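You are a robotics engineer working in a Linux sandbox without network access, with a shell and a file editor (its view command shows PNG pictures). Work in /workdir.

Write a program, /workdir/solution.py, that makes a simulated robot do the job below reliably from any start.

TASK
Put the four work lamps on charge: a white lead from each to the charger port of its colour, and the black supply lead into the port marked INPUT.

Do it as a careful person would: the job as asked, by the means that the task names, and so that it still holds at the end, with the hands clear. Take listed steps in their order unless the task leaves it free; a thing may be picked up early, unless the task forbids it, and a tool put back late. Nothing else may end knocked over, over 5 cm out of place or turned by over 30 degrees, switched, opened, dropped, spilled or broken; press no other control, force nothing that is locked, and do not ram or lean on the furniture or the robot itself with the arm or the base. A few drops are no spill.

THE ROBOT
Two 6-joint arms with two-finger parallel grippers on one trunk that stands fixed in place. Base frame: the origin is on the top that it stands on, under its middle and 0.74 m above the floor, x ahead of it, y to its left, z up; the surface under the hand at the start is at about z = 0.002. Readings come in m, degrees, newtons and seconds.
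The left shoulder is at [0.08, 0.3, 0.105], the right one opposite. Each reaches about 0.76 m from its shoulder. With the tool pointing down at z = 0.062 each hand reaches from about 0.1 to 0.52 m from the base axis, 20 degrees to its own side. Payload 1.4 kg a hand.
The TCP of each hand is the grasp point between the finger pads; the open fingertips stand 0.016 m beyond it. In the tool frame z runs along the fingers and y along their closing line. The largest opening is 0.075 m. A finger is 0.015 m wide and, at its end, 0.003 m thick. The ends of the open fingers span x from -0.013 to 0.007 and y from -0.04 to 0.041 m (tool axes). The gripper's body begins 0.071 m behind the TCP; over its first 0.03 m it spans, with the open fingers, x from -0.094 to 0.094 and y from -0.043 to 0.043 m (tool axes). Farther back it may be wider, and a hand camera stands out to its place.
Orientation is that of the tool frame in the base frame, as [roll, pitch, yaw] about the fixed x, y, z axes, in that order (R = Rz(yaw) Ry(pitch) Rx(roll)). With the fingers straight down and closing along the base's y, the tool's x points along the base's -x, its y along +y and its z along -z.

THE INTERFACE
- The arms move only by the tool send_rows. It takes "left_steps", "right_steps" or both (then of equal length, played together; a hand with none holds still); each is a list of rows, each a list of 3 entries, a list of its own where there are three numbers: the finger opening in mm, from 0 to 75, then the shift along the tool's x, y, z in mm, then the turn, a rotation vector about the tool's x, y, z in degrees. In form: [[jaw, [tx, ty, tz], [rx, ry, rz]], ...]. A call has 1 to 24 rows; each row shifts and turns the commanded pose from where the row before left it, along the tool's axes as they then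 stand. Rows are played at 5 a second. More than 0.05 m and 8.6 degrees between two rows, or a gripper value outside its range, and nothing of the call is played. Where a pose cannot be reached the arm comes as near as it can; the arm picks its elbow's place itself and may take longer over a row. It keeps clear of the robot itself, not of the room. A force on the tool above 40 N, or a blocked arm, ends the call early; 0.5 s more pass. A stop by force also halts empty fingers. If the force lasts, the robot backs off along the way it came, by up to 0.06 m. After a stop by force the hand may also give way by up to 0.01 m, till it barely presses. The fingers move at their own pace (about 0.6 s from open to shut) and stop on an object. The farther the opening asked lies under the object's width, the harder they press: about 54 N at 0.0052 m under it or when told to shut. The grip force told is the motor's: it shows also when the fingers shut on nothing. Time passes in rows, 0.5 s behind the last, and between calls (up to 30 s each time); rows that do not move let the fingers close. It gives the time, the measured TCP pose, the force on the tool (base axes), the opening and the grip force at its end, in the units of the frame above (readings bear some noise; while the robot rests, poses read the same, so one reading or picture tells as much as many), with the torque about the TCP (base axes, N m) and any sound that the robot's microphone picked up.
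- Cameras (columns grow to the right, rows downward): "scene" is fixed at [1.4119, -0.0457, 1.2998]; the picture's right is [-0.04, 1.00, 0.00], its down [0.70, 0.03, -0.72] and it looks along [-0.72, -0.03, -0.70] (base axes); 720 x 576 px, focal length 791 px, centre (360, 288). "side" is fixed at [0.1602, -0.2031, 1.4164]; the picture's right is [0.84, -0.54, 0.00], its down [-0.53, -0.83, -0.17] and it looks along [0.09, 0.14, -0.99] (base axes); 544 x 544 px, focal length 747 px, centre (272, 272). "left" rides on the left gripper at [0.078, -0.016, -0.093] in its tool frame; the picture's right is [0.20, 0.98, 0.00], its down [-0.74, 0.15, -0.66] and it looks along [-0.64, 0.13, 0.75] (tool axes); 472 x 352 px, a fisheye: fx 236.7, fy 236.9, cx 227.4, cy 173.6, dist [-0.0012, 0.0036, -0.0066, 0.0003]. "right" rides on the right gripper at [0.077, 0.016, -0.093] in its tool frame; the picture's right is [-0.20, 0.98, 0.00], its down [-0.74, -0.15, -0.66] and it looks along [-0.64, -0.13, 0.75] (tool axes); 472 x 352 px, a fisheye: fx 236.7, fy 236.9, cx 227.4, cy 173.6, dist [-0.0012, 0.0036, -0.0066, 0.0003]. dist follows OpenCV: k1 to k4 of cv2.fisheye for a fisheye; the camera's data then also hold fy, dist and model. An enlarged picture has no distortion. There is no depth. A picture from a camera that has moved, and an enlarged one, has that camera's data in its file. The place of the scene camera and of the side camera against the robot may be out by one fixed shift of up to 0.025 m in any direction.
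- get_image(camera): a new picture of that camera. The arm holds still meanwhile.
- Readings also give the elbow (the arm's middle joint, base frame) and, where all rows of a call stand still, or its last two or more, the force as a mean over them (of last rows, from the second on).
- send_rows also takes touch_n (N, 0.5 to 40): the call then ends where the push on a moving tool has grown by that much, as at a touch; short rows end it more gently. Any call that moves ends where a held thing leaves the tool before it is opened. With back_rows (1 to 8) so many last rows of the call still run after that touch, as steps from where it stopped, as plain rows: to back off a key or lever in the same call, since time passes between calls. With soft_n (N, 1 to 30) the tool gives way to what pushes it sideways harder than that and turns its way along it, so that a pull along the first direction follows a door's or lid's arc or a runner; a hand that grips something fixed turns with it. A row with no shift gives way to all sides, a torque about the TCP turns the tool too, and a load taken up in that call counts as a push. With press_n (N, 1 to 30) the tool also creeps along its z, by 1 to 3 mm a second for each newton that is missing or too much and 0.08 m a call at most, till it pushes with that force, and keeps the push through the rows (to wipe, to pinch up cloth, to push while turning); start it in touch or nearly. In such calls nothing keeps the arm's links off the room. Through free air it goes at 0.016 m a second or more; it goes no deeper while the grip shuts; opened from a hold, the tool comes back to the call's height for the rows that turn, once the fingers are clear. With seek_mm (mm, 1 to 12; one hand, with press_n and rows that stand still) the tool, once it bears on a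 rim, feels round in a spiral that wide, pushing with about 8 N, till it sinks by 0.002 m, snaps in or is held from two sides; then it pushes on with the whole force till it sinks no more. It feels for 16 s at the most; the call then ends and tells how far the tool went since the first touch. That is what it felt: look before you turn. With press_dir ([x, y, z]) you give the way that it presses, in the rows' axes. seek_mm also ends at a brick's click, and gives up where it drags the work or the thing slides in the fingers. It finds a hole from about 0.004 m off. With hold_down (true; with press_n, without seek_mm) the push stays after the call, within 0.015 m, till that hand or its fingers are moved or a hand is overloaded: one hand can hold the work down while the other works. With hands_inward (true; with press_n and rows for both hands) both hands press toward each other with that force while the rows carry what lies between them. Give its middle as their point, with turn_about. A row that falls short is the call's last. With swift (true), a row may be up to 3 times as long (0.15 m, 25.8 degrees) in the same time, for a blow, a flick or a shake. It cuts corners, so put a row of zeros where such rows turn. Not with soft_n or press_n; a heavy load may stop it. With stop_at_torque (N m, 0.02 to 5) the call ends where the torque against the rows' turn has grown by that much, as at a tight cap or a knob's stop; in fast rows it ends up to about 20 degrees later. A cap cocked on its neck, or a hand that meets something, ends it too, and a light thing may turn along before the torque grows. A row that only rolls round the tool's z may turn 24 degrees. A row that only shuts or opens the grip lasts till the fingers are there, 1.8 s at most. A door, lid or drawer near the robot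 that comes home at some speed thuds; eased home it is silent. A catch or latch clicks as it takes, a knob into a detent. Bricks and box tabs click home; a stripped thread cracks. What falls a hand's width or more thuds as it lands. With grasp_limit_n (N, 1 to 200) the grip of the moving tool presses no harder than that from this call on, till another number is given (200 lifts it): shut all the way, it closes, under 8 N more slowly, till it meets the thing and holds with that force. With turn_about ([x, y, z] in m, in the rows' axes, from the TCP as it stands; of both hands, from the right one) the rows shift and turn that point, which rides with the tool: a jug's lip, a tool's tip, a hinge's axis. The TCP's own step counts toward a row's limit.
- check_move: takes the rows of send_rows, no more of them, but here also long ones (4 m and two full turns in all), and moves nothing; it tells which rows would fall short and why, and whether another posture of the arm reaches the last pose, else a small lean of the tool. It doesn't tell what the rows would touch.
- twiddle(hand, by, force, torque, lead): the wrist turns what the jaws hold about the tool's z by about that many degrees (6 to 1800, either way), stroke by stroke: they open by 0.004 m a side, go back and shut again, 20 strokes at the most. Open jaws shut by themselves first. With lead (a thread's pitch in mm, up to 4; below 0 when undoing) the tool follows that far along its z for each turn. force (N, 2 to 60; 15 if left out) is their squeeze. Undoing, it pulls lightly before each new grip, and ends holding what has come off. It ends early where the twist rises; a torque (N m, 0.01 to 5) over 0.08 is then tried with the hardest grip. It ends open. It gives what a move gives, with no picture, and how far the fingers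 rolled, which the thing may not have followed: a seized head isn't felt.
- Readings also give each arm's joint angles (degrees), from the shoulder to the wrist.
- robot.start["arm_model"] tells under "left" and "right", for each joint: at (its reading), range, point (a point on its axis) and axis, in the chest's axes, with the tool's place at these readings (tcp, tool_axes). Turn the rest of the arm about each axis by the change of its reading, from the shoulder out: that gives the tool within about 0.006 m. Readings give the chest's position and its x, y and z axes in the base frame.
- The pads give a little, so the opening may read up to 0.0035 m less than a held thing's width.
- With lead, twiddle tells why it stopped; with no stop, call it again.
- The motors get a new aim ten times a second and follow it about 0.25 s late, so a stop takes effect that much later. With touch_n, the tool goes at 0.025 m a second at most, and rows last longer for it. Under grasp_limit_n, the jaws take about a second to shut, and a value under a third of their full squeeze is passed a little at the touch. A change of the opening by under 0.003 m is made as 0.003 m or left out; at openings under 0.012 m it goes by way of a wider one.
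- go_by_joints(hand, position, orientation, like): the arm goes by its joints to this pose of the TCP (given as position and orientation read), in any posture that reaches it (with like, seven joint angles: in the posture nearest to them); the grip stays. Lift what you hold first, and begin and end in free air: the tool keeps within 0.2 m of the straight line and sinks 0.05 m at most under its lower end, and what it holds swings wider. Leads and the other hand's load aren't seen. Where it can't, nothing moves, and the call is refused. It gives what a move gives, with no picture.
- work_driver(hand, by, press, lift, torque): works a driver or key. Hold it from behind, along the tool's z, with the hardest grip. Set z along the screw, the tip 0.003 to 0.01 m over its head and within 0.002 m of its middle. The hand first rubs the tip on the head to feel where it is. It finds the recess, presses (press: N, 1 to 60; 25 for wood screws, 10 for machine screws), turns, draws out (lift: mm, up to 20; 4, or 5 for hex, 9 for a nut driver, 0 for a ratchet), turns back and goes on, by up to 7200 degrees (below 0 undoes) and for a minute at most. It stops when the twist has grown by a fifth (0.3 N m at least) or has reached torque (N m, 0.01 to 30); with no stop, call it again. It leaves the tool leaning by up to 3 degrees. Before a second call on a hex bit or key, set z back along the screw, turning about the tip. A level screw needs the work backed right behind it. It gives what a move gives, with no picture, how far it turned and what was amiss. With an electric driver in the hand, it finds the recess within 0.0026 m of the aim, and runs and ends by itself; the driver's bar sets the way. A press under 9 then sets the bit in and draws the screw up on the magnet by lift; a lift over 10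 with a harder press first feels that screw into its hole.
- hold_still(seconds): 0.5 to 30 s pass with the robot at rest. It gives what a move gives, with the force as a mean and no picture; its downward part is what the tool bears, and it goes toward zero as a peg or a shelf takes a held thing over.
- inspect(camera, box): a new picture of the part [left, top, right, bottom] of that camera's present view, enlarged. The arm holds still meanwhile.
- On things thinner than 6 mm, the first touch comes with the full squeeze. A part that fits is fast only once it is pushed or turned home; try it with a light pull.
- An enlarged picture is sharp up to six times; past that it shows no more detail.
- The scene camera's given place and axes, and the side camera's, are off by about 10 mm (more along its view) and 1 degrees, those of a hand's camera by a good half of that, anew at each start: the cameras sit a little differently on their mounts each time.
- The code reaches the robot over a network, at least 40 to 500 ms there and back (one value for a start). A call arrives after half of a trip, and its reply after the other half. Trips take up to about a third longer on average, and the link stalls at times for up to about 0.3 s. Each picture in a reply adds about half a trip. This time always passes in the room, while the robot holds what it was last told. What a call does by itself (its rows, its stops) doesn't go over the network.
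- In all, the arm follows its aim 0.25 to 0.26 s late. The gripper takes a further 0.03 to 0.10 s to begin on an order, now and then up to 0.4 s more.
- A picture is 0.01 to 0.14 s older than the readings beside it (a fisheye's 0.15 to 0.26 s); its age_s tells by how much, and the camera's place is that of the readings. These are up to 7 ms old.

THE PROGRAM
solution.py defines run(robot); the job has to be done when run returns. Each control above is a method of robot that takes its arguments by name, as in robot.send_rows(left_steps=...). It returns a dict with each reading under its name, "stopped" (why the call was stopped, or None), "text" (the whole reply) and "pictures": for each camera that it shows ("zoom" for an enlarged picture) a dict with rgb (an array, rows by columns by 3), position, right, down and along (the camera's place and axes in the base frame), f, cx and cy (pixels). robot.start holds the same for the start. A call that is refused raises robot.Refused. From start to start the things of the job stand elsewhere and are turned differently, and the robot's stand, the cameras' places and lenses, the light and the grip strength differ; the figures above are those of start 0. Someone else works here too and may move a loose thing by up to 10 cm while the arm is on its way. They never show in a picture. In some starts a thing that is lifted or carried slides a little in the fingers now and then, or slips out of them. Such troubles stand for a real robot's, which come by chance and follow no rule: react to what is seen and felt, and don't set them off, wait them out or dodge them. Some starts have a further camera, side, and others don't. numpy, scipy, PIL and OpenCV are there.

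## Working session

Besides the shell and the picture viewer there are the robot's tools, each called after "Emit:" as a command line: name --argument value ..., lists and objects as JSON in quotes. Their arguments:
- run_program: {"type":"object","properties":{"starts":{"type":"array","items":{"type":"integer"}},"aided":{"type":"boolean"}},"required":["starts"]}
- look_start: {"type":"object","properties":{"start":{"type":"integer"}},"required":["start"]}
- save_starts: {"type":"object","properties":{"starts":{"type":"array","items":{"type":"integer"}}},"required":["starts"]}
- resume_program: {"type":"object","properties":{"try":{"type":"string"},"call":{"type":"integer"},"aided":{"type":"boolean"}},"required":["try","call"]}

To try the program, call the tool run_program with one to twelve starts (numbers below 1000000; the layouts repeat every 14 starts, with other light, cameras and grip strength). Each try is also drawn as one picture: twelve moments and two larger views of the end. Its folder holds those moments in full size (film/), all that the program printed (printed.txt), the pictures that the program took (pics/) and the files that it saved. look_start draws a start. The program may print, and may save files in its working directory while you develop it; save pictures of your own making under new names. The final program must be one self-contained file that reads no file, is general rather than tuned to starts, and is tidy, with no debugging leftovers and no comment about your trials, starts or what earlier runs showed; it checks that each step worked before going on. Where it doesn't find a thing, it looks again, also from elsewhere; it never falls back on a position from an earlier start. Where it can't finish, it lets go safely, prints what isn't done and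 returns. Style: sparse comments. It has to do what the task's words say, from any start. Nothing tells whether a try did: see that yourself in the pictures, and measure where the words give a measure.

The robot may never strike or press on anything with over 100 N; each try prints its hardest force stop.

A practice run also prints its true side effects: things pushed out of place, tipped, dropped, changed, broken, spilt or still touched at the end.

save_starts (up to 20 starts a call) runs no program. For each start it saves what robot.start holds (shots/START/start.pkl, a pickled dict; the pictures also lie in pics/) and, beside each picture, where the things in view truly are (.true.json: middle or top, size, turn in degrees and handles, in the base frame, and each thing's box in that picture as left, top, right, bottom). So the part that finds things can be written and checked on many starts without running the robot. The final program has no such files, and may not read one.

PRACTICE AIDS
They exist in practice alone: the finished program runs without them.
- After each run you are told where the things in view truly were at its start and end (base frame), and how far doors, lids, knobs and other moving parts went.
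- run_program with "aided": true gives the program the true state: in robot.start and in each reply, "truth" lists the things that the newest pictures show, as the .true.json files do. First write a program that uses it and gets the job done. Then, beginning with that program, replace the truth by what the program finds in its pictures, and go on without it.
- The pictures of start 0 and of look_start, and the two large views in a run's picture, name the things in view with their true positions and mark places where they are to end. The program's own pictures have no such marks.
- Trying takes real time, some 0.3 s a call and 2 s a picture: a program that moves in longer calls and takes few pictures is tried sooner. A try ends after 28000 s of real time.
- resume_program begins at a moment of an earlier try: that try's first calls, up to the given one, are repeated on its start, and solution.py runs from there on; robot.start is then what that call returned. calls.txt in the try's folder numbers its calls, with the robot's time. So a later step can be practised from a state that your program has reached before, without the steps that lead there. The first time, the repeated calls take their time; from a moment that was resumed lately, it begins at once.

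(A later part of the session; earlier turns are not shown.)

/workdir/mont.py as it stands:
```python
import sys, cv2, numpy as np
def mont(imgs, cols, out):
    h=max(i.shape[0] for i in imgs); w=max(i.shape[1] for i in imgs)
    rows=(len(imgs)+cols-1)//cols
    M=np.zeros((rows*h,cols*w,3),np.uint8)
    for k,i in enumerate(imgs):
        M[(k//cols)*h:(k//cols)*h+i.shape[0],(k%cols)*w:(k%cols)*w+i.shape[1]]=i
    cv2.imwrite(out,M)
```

View /workdir/v/a.png

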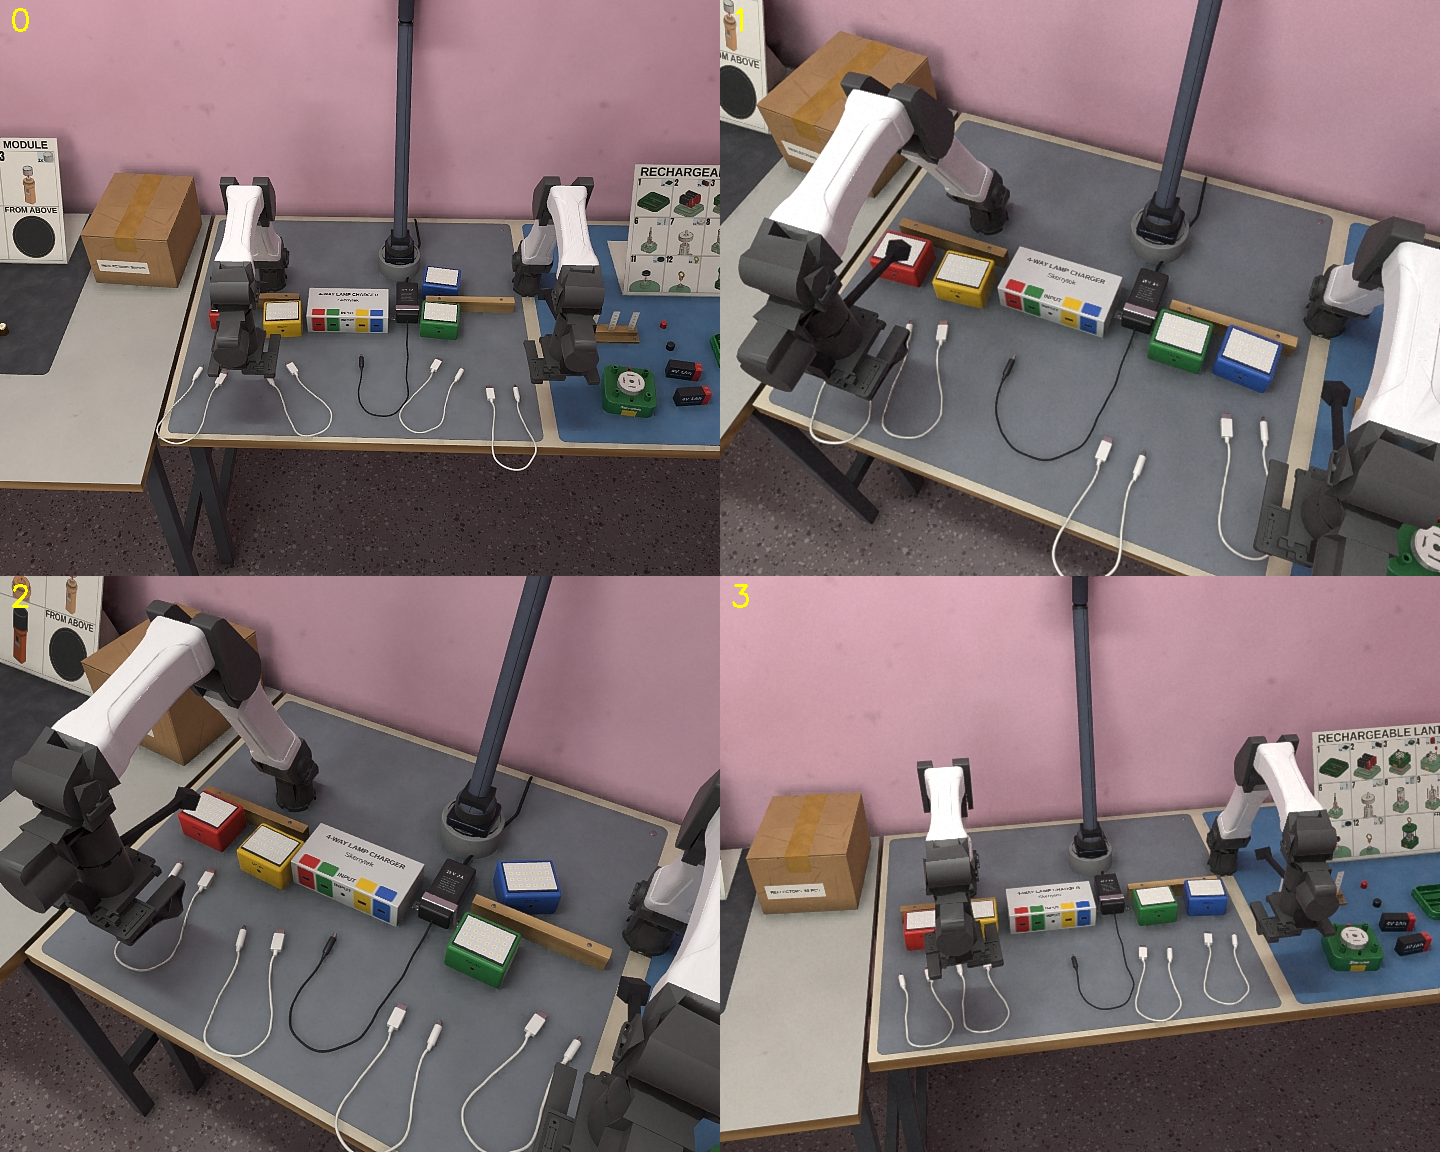

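View /workdir/v/b.png

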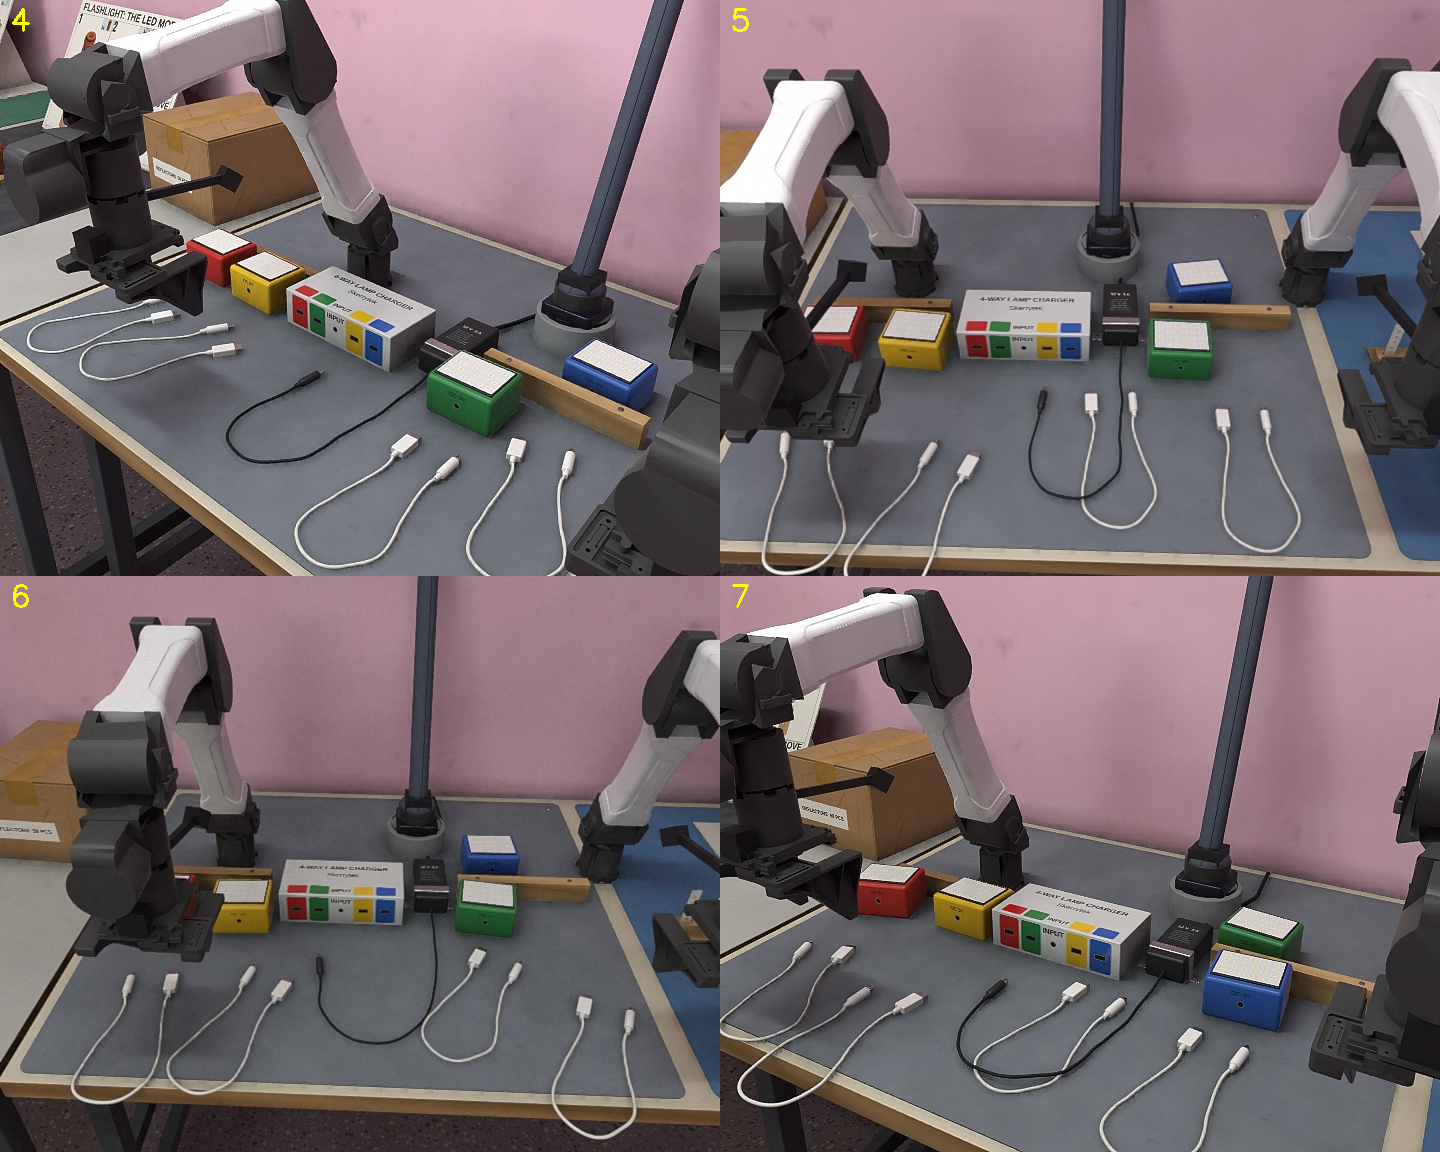

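View /workdir/v/c.png

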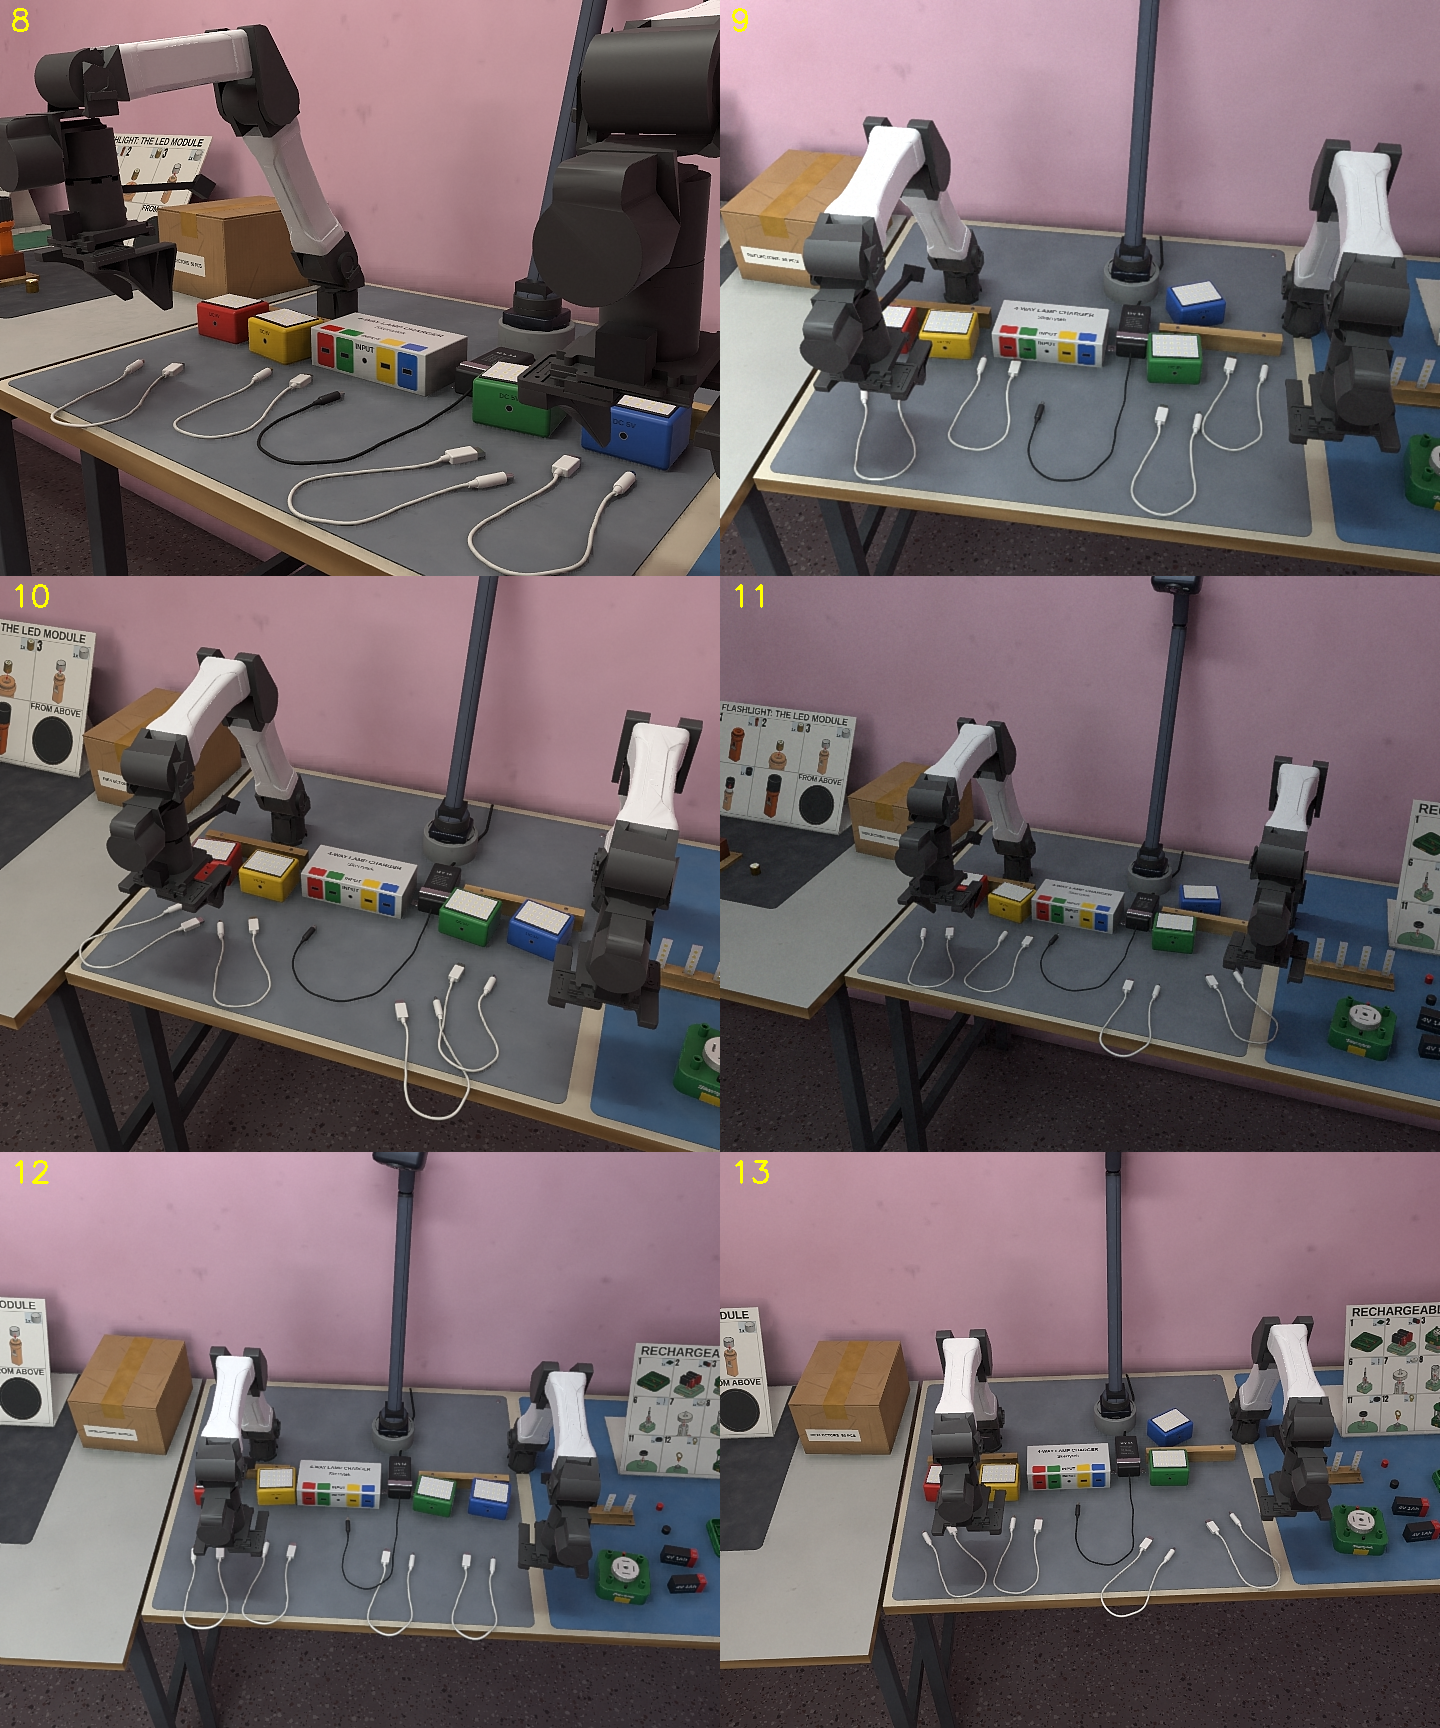

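```bash
cd /workdir; python3 -c "
import json,os
for s in range(14):
    print('---',s, os.path.exists(f'shots/{s}/pics/000_side.png'))
    d=json.load(open(f'shots/{s}/pics/000_scene.true.json'))
    for t in d['things']:
        if 'lead' in t['name']: continue
        print('  ',t['name'],t['centre'],t.get('size') if 'plug' not in t['name'] else '',t.get('yaw'),t.get('tilt'), {k:v for k,v in t.items() if k not in ('name','centre','size','yaw','tilt','foot_top_z','box')})
"
python3 -c "
from mont import *
ims=[]
for s in range(14):
    i=cv2.imread(f'shots/{s}/pics/000_side.png')
    cv2.putText(i,str(s),(10,30),0,1,(0,255,255),2)
    ims.append(i)
mont(ims[1:7],3,'v/a.png')
"
```

```text
--- 0 True
   white flat plug [0.363, -0.376, 0.007]  73.0 90 {}
   white round plug [0.347, -0.427, 0.007]  73.0 90 {}
   white flat plug [0.33, -0.228, 0.007]  123.0 90 {}
   white round plug [0.359, -0.274, 0.007]  123.0 90 {}
   white flat plug [0.313, 0.078, 0.007]  64.0 90 {}
   white round plug [0.336, 0.127, 0.007]  64.0 90 {}
   white flat plug [0.387, 0.188, 0.007]  93.0 90 {}
   white round plug [0.384, 0.242, 0.007]  93.0 90 {}
   black round plug [0.308, -0.081, 0.007]  92.0 90 {}
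   lantern deck [0.382, 0.468, 0.028] [0.1, 0.1, 0.052] 82.0 0 {}
   yellow work lamp [0.205, -0.259, 0.028] [0.084, 0.07, 0.052] 95.0 0 {}
--- 1 True
   white flat plug [0.348, -0.374, 0.007]  115.0 90 {}
   white round plug [0.37, -0.423, 0.007]  115.0 90 {}
   white flat plug [0.303, -0.268, 0.007]  110.0 90 {}
   white round plug [0.321, -0.319, 0.007]  110.0 90 {}
   white flat plug [0.395, 0.037, 0.007]  88.0 90 {}
   white round plug [0.397, 0.091, 0.007]  88.0 90 {}
   white flat plug [0.3, 0.193, 0.007]  105.0 90 {}
   white round plug [0.286, 0.245, 0.007]  105.0 90 {}
   black round plug [0.321, -0.144, 0.007]  91.0 90 {}
   lantern deck [0.382, 0.468, 0.028] [0.1, 0.1, 0.052] 82.0 0 {}
   yellow work lamp [0.208, -0.271, 0.028] [0.084, 0.07, 0.052] 95.0 0 {}
--- 2 True
   white flat plug [0.283, -0.324, 0.007]  100.0 90 {}
   white round plug [0.292, -0.377, 0.007]  100.0 90 {}
   white flat plug [0.326, -0.164, 0.007]  112.0 90 {}
   white round plug [0.346, -0.214, 0.007]  112.0 90 {}
   white flat plug [0.351, 0.04, 0.007]  92.0 90 {}
   white round plug [0.348, 0.094, 0.007]  92.0 90 {}
   white flat plug [0.273, 0.203, 0.007]  79.0 90 {}
   white round plug [0.283, 0.256, 0.007]  79.0 90 {}
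   black round plug [0.295, -0.095, 0.007]  96.0 90 {}
   lantern deck [0.382, 0.468, 0.028] [0.1, 0.1, 0.052] 82.0 0 {}
   led board [0.211, 0.382, 0.043] [0.014, 0.002, 0.07] 90.0 2 {}
--- 3 True
   white flat plug [0.316, -0.371, 0.007]  101.0 90 {}
   white round plug [0.326, -0.424, 0.007]  101.0 90 {}
   white flat plug [0.3, -0.26, 0.007]  97.0 90 {}
   white round plug [0.306, -0.313, 0.007]  97.0 90 {}
   white flat plug [0.321, 0.054, 0.007]  78.0 90 {}
   white round plug [0.332, 0.107, 0.007]  78.0 90 {}
   white flat plug [0.3, 0.196, 0.007]  77.0 90 {}
   white round plug [0.313, 0.248, 0.007]  77.0 90 {}
   black round plug [0.326, -0.086, 0.007]  91.0 90 {}
   lantern deck [0.382, 0.468, 0.028] [0.1, 0.1, 0.052] 82.0 0 {}
   led board [0.211, 0.382, 0.043] [0.014, 0.002, 0.07] 90.0 2 {}
--- 4 True
   white flat plug [0.33, -0.431, 0.007]  66.0 90 {}
   white round plug [0.304, -0.475, 0.007]  73.0 90 {}
   white flat plug [0.326, -0.307, 0.007]  59.0 90 {}
   white round plug [0.299, -0.353, 0.007]  62.0 90 {}
   white flat plug [0.315, -0.024, 0.007]  93.0 90 {}
   white round plug [0.312, 0.03, 0.007]  93.0 90 {}
   white flat plug [0.241, 0.066, 0.007]  110.0 90 {}
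   white round plug [0.222, 0.117, 0.007]  110.0 90 {}
   black round plug [0.297, -0.184, 0.007]  86.0 90 {}
   lantern deck [0.382, 0.368, 0.028] [0.1, 0.1, 0.052] 82.0 0 {}
   led board [0.211, 0.282, 0.043] [0.014, 0.002, 0.07] 90.0 2 {}
--- 5 True
   white flat plug [0.357, -0.343, 0.007]  107.0 90 {}
   white round plug [0.373, -0.395, 0.007]  107.0 90 {}
   white flat plug [0.399, -0.165, 0.007]  72.0 90 {}
   white round plug [0.382, -0.216, 0.007]  72.0 90 {}
   white flat plug [0.297, -0.021, 0.007]  93.0 90 {}
   white round plug [0.294, 0.033, 0.007]  93.0 90 {}
   white flat plug [0.318, 0.146, 0.007]  89.0 90 {}
   white round plug [0.319, 0.2, 0.007]  89.0 90 {}
   black round plug [0.294, -0.085, 0.007]  85.0 90 {}
   lantern deck [0.382, 0.468, 0.028] [0.1, 0.1, 0.052] 82.0 0 {}
   yellow work lamp [0.207, -0.263, 0.028] [0.084, 0.07, 0.052] 84.0 0 {}
--- 6 True
   white flat plug [0.356, -0.327, 0.007]  97.0 90 {}
   white round plug [0.362, -0.381, 0.007]  95.0 90 {}
   white flat plug [0.362, -0.182, 0.007]  69.0 90 {}
   white round plug [0.338, -0.23, 0.007]  74.0 90 {}
   white flat plug [0.289, 0.076, 0.007]  62.0 90 {}
   white round plug [0.313, 0.124, 0.007]  62.0 90 {}
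   white flat plug [0.372, 0.201, 0.007]  68.0 90 {}
   white round plug [0.392, 0.251, 0.007]  68.0 90 {}
   black round plug [0.314, -0.138, 0.007]  98.0 90 {}
   lantern deck [0.382, 0.468, 0.028] [0.1, 0.1, 0.052] 82.0 0 {}
   yellow work lamp [0.216, -0.259, 0.028] [0.084, 0.07, 0.052] 92.0 0 {}
--- 7 True
   white flat plug [0.338, -0.347, 0.007]  105.0 90 {}
   white round plug [0.355, -0.397, 0.007]  110.0 90 {}
   white flat plug [0.379, -0.206, 0.007]  80.0 90 {}
   white round plug [0.397, -0.263, 0.007]  91.0 90 {}
   white flat plug [0.269, -0.057, 0.007]  83.0 90 {}
   white round plug [0.275, -0.004, 0.007]  83.0 90 {}
   white flat plug [0.289, 0.089, 0.007]  85.0 90 {}
   white round plug [0.294, 0.143, 0.007]  85.0 90 {}
   black round plug [0.309, -0.139, 0.007]  90.0 90 {}
   lantern deck [0.382, 0.468, 0.028] [0.1, 0.1, 0.052] 82.0 0 {}
   led board [0.211, 0.382, 0.043] [0.014, 0.002, 0.07] 90.0 2 {}
--- 8 True
   white flat plug [0.348, -0.324, 0.007]  116.0 90 {}
   white round plug [0.372, -0.373, 0.007]  116.0 90 {}
   white flat plug [0.279, -0.167, 0.007]  105.0 90 {}
   white round plug [0.292, -0.22, 0.007]  105.0 90 {}
   white flat plug [0.327, 0.092, 0.007]  61.0 90 {}
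   white round plug [0.353, 0.139, 0.007]  61.0 90 {}
   white flat plug [0.286, 0.178, 0.007]  91.0 90 {}
   white round plug [0.285, 0.232, 0.007]  91.0 90 {}
   black round plug [0.298, -0.103, 0.007]  83.0 90 {}
   lantern deck [0.382, 0.468, 0.028] [0.1, 0.1, 0.052] 82.0 0 {}
   led board [0.211, 0.382, 0.043] [0.014, 0.002, 0.07] 90.0 2 {}
--- 9 True
   white flat plug [0.316, -0.332, 0.007]  112.0 90 {}
   white round plug [0.336, -0.382, 0.007]  112.0 90 {}
   white flat plug [0.245, -0.164, 0.007]  91.0 90 {}
   white round plug [0.245, -0.218, 0.007]  91.0 90 {}
   white flat plug [0.314, 0.077, 0.007]  83.0 90 {}
   white round plug [0.321, 0.131, 0.007]  83.0 90 {}
   white flat plug [0.187, 0.179, 0.007]  79.0 90 {}
   white round plug [0.197, 0.232, 0.007]  79.0 90 {}
   black round plug [0.334, -0.106, 0.007]  87.0 90 {}
   lantern deck [0.382, 0.468, 0.028] [0.1, 0.1, 0.052] 82.0 0 {}
   led board [0.211, 0.382, 0.043] [0.014, 0.002, 0.07] 90.0 2 {}
--- 10 True
   white flat plug [0.353, -0.346, 0.007]  56.0 90 {}
   white round plug [0.323, -0.39, 0.007]  56.0 90 {}
   white flat plug [0.321, -0.247, 0.007]  120.0 90 {}
   white round plug [0.347, -0.294, 0.007]  120.0 90 {}
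   white flat plug [0.418, 0.038, 0.007]  116.0 90 {}
   white round plug [0.395, 0.086, 0.007]  116.0 90 {}
   white flat plug [0.315, 0.093, 0.007]  82.0 90 {}
   white round plug [0.322, 0.147, 0.007]  82.0 90 {}
   black round plug [0.308, -0.154, 0.007]  82.0 90 {}
   lantern deck [0.382, 0.468, 0.028] [0.1, 0.1, 0.052] 82.0 0 {}
   yellow work lamp [0.212, -0.267, 0.028] [0.084, 0.07, 0.052] 88.0 0 {}
--- 11 True
   white flat plug [0.324, -0.346, 0.007]  112.0 90 {}
   white round plug [0.344, -0.396, 0.007]  112.0 90 {}
   white flat plug [0.303, -0.182, 0.007]  89.0 90 {}
   white round plug [0.302, -0.236, 0.007]  89.0 90 {}
   white flat plug [0.379, 0.05, 0.007]  91.0 90 {}
   white round plug [0.378, 0.104, 0.007]  91.0 90 {}
   white flat plug [0.316, 0.197, 0.007]  121.0 90 {}
   white round plug [0.288, 0.243, 0.007]  121.0 90 {}
   black round plug [0.281, -0.133, 0.007]  83.0 90 {}
   lantern deck [0.382, 0.468, 0.028] [0.1, 0.1, 0.052] 82.0 0 {}
   led board [0.211, 0.382, 0.043] [0.014, 0.002, 0.07] 90.0 2 {}
--- 12 True
   white flat plug [0.359, -0.351, 0.007]  99.0 90 {}
   white round plug [0.367, -0.404, 0.007]  99.0 90 {}
   white flat plug [0.348, -0.204, 0.007]  85.0 90 {}
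   white round plug [0.343, -0.258, 0.007]  85.0 90 {}
   white flat plug [0.352, -0.008, 0.007]  83.0 90 {}
   white round plug [0.358, 0.046, 0.007]  83.0 90 {}
   white flat plug [0.351, 0.158, 0.007]  82.0 90 {}
   white round plug [0.359, 0.212, 0.007]  82.0 90 {}
   black round plug [0.274, -0.091, 0.007]  94.0 90 {}
   lantern deck [0.382, 0.468, 0.028] [0.1, 0.1, 0.052] 82.0 0 {}
   yellow work lamp [0.188, -0.252, 0.028] [0.084, 0.07, 0.052] 96.0 0 {}
--- 13 True
   white flat plug [0.324, -0.363, 0.007]  117.0 90 {}
   white round plug [0.348, -0.411, 0.007]  117.0 90 {}
   white flat plug [0.325, -0.182, 0.007]  83.0 90 {}
   white round plug [0.318, -0.236, 0.007]  83.0 90 {}
   white flat plug [0.387, 0.036, 0.007]  55.0 90 {}
   white round plug [0.418, 0.081, 0.007]  55.0 90 {}
   white flat plug [0.349, 0.178, 0.007]  112.0 90 {}
   white round plug [0.329, 0.229, 0.007]  112.0 90 {}
   black round plug [0.287, -0.099, 0.007]  85.0 90 {}
   lantern deck [0.382, 0.468, 0.028] [0.1, 0.1, 0.052] 82.0 0 {}
   yellow work lamp [0.215, -0.265, 0.028] [0.084, 0.07, 0.052] 88.0 0 {}
```

View /workdir/v/a.png

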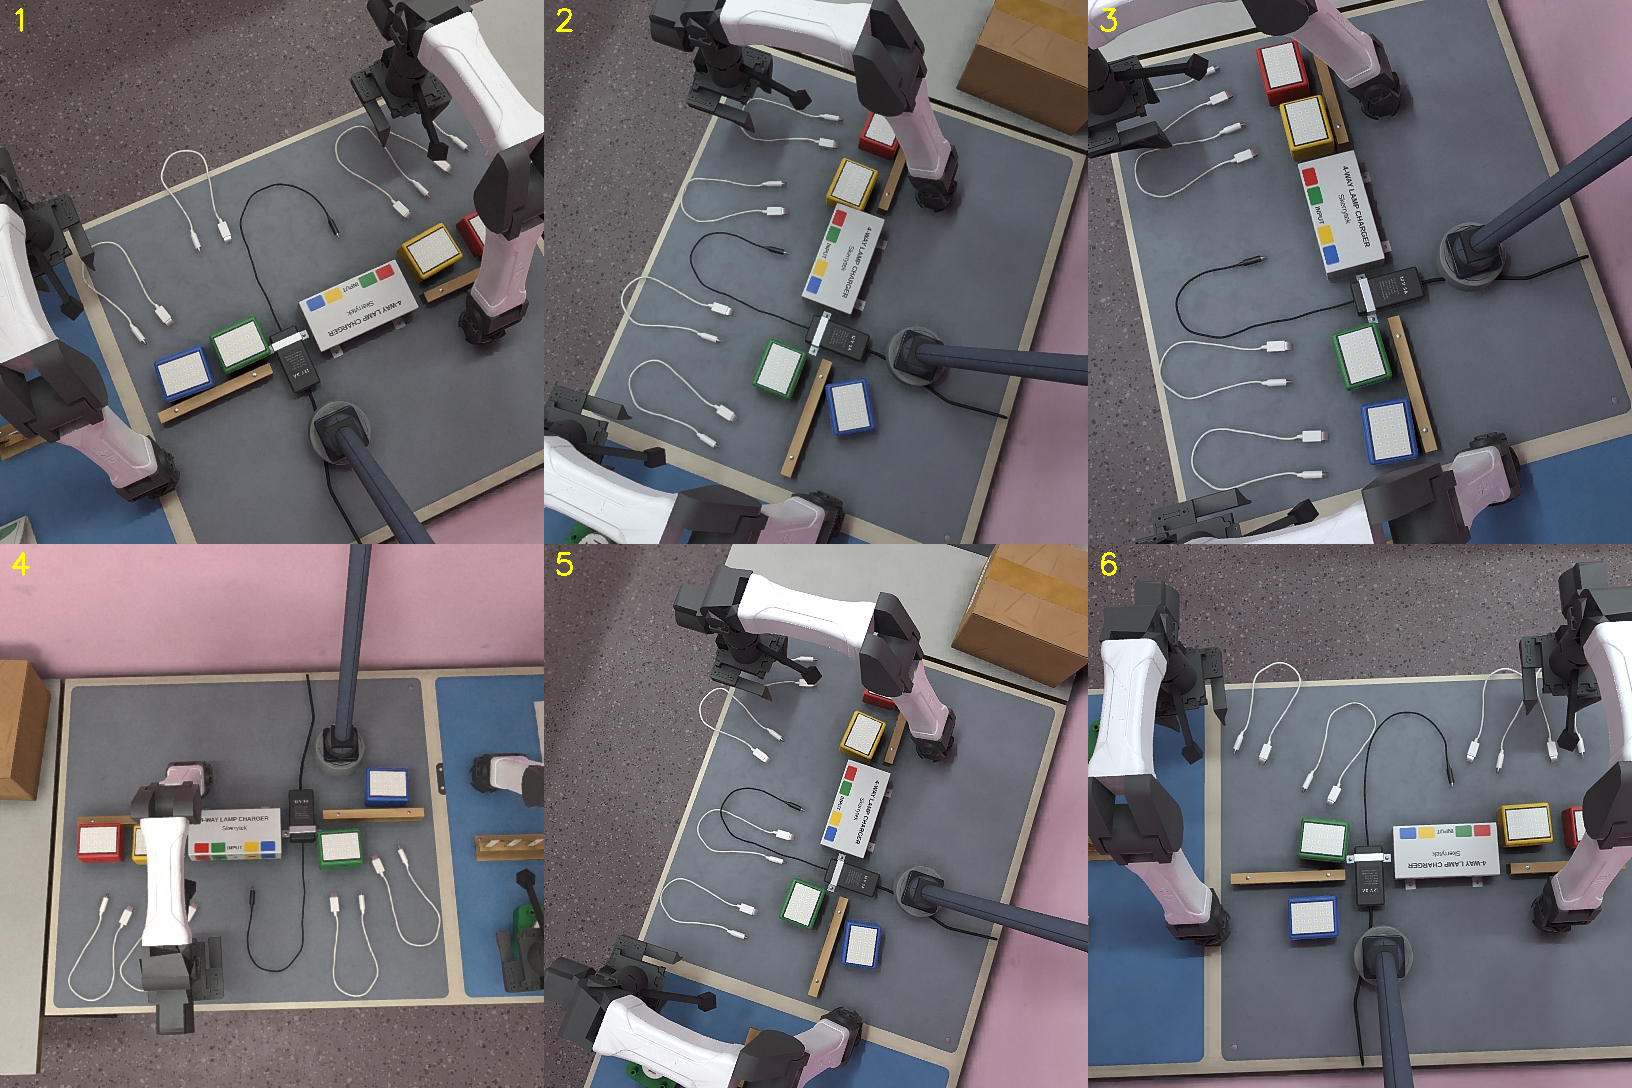

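Emit:
look_start --start 2

```text
t: 0.0
left_position: [0.3979, 0.295, 0.1145]
left_orientation: [-179.5, -0.6, -179.6]
left_ft_force: [-0.7, -0.3, -0.2]
left_torque: [-0.01, -0.01, 0.0]
left_finger_gap: 0.075
left_grip_force: 0.1
left_joint angles: [0.5, 25.2, 0.0, 76.2, 79.2, 89.5, 0.9]
left_elbow: [0.1921, 0.299, 0.3439]
right_position: [0.3983, -0.2949, 0.1223]
right_orientation: [179.5, -1.1, 179.8]
right_ft_force: [0.6, 0.0, -0.7]
right_torque: [0.01, 0.0, -0.01]
right_finger_gap: 0.075
right_grip_force: 0.0
right_joint angles: [0.5, 25.9, 0.0, 73.5, 81.7, 89.5, 0.7]
right_elbow: [0.1952, -0.2991, 0.343]
chest position: [-0.0, -0.0001, 0.1049]
chest axes: [[1.0, 0.0, 0.0], [0.0, 1.0, 0.0], [0.0, 0.0, 1.0]]
pictures: runs/002_start2/pics/000_scene.png, runs/002_start2/pics/000_right.png, runs/002_start2/pics/000_left.png, runs/002_start2/pics/000_side.png
```

View /workdir/runs/002_start2/pics/000_scene.png

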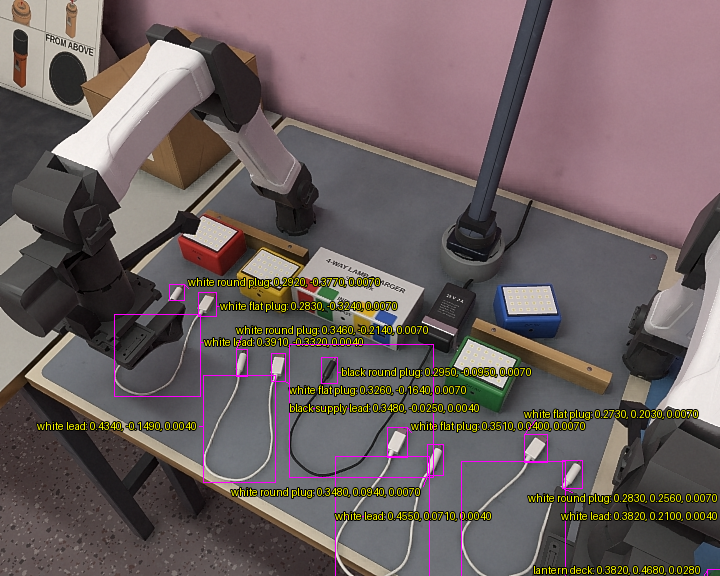

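```bash
cd /workdir; cat > solution.py <<'E'
import numpy as np, cv2, os, sys, time, pickle
def proj(c,p):
    d=np.array(p)-c['position']; z=d@c['along']
    return np.array([c['cx']+c['f']*(d@c['right'])/z, c['cy']+c['f']*(d@c['down'])/z])
def run(robot):
    print(os.getcwd(), os.listdir('.'), sys.version, os.cpu_count())
    print([a for a in dir(robot) if not a.startswith('_')])
    print(robot.start.keys())
    S=robot.start['pictures']
    out=[]
    for cam in ['scene','side']:
        c=S[cam]; H,W=c['rgb'].shape[:2]
        for p in [(0.2,-0.14,0.03),(0.2,-0.07,0.03),(0.2,0.08,0.03),(0.1,0.09,0.03),(0.33,0.07,0),(0.28,0.23,0),(0.33,-0.19,0),(0.29,-0.095,0)]:
            u,v=proj(c,p)
            b=[int(u-W/12),int(v-H/12),int(u+W/12),int(v+H/12)]
            try:
                r=robot.inspect(camera=cam,box=b)
            except robot.Refused as e:
                print('ref',e); continue
            z=r['pictures']['zoom']
            print(cam,b,r['t'] if 't' in r else None,{k:(v if k!='rgb' else v.shape) for k,v in z.items()})
    print(r.keys(), r['text'])
    r=robot.get_image(camera='left'); print(r.keys(), r['text'])
    r=robot.inspect(camera='left',box=[100,0,260,120]); z=r['pictures']['zoom'];print({k:(v if k!='rgb' else v.shape) for k,v in z.items()})
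    r=robot.inspect(camera='left',box=[0,0,472,352]); z=r['pictures']['zoom'];print({k:(v if k!='rgb' else v.shape) for k,v in z.items()})
    r=robot.inspect(camera='left',box=[200,100,260,200]); z=r['pictures']['zoom'];print({k:(v if k!='rgb' else v.shape) for k,v in z.items()})
    r=robot.send_rows(left_steps=[[30,[0,0,-10],[0,0,0]]]*3); print(r.keys(), r['pictures'].keys(), r['text'])
    r=robot.check_move(left_steps=[[30,[0,0,-10],[0,0,0]],[30,[-500,0,-10],[0,0,0]]]); print(r)
    r=robot.hold_still(seconds=0.5); print(r.keys(), r['pictures'].keys(), r['text'])
E
```

```text
(no output)
```

Emit:
run_program --starts '[2]'

```text
start 2: the program ran to its end; ended at 4 s after 23 calls; force stops 0; side effects: none; picture: runs/003_start2/film.png
truly, at the start (base frame, m): white lead middle [0.391, -0.332, 0.004]; white flat plug middle [0.283, -0.324, 0.007], turned 100.0 degrees; white round plug middle [0.292, -0.377, 0.007], turned 100.0 degrees; white lead middle [0.434, -0.149, 0.004]; white flat plug middle [0.326, -0.164, 0.007], turned 112.0 degrees; white round plug middle [0.346, -0.214, 0.007], turned 112.0 degrees; white lead middle [0.455, 0.071, 0.004]; white flat plug middle [0.351, 0.04, 0.007], turned 92.0 degrees; white round plug middle [0.348, 0.094, 0.007], turned 92.0 degrees; white lead middle [0.382, 0.21, 0.004]; white flat plug middle [0.273, 0.203, 0.007], turned 79.0 degrees; white round plug middle [0.283, 0.256, 0.007], turned 79.0 degrees; black supply lead middle [0.348, -0.025, 0.004]; black round plug middle [0.295, -0.095, 0.007], turned 96.0 degrees; lantern deck middle [0.382, 0.468, 0.028], turned 82.0 degrees; led board middle [0.211, 0.382, 0.043], turned 90.0 degrees
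truly, at the end (base frame, m): white lead middle [0.391, -0.332, 0.004]; white flat plug middle [0.283, -0.324, 0.007], turned 100.0 degrees; white round plug middle [0.292, -0.377, 0.007], turned 100.0 degrees; white lead middle [0.434, -0.149, 0.004]; white flat plug middle [0.326, -0.164, 0.007], turned 112.0 degrees; white round plug middle [0.346, -0.214, 0.007], turned 112.0 degrees; white lead middle [0.455, 0.071, 0.004]; white flat plug middle [0.351, 0.04, 0.007], turned 92.0 degrees; white round plug middle [0.348, 0.094, 0.007], turned 92.0 degrees; white lead middle [0.382, 0.21, 0.004]; white flat plug middle [0.273, 0.203, 0.007], turned 79.0 degrees; white round plug middle [0.283, 0.256, 0.007], turned 79.0 degrees; black supply lead middle [0.348, -0.025, 0.004]; black round plug middle [0.295, -0.095, 0.007], turned 96.0 degrees; lantern deck middle [0.382, 0.468, 0.028], turned 82.0 degrees; yellow work lamp middle [0.207, -0.249, 0.028], turned 87.0 degrees
right_grip_force', 'right_joint angles', 'right_elbow', "left joints allow a turn about the tool's z of", 'chest position', 'chest axes', 'pictures']) dict_keys([]) t: 2.7
left_position: [0.3997, 0.2949, 0.1461]
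left_orientation: [-179.4, 0.6, -179.6]
left_ft_force: [-6.1, 0.5, -3.1]
left_torque: [0.02, -0.08, 0.02]
left_finger_gap: 0.0305
left_grip_force: 0.1
left_joint angles: [0.5, 25.3, 0.0, 68.6, 85.5, 89.5, 0.9]
left_elbow: [0.1929, 0.2991, 0.344]
right_position: [0.3984, -0.2946, 0.1223]
right_orientation: [179.5, -1.1, 179.9]
right_ft_force: [0.0, 0.3, 0.7]
right_torque: [-0.03, -0.01, -0.02]
right_finger_gap: 0.075
right_grip_force: 0.0
right_joint angles: [0.5, 25.9, 0.0, 73.5, 81.7, 89.5, 0.7]
right_elbow: [0.1952, -0.2991, 0.343]
left joints allow a turn about the tool's z of: [120.0, -120.0]
chest position: [-0.0, -0.0001, 0.1049]
chest axes: [[1.0, 0.0, 0.0], [0.0, 1.0, 0.0], [0.0, 0.0, 1.0]]
{'stopped': None, 'text': 'left hand would fall short: row 1, 2 (row 1: joint 4 at its end (1 is at the shoulder); short by 0.005 m and 0.0 degrees; no clear posture reaches the last pose from here)', 'left hand would fall short': 'row 1, 2 (row 1: joint 4 at its end (1 is at the shoulder); short by 0.005 m and 0.0 degrees; no clear posture reaches the last pose from here)', 'pictures': {}}
dict_keys(['stopped', 'text', 't', 'left_position', 'left_orientation', 'left_ft_force', 'left_mean force', 'left_torque', 'left_finger_gap', 'left_grip_force', 'left_joint angles', 'left_elbow', 'right_position', 'right_orientation', 'right_ft_force', 'right_mean force', 'right_torque', 'right_finger_gap', 'right_grip_force', 'right_joint angles', 'right_elbow', 'chest position', 'chest axes', 'pictures']) dict_keys([]) t: 3.8
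left_position: [0.3977, 0.295, 0.1466]
left_orientation: [-179.5, 0.0, -179.6]
left_ft_force: [-6.5, -0.6, -3.6]
left_mean force: [-6.48, 0.08, -3.46]
left_torque: [0.01, -0.07, 0.04]
left_finger_gap: 0.0305
left_grip_force: 0.1
left_joint angles: [0.5, 25.3, 0.0, 68.5, 86.1, 89.5, 0.9]
left_elbow: [0.1929, 0.2991, 0.344]
right_position: [0.3984, -0.2946, 0.1223]
right_orientation: [179.5, -1.1, 179.9]
right_ft_force: [-0.4, 0.3, 0.6]
right_mean force: [0.07, 0.0, 0.01]
right_torque: [0.0, 0.03, 0.0]
right_finger_gap: 0.075
right_grip_force: 0.1
right_joint angles: [0.5, 25.9, 0.0, 73.5, 81.7, 89.5, 0.7]
right_elbow: [0.1952, -0.2991, 0.343]
chest position: [-0.0, -0.0001, 0.1049]
chest axes: [[1.0, 0.0, 0.0], [0.0, 1.0, 0.0], [0.0, 0.0, 1.0]]
```

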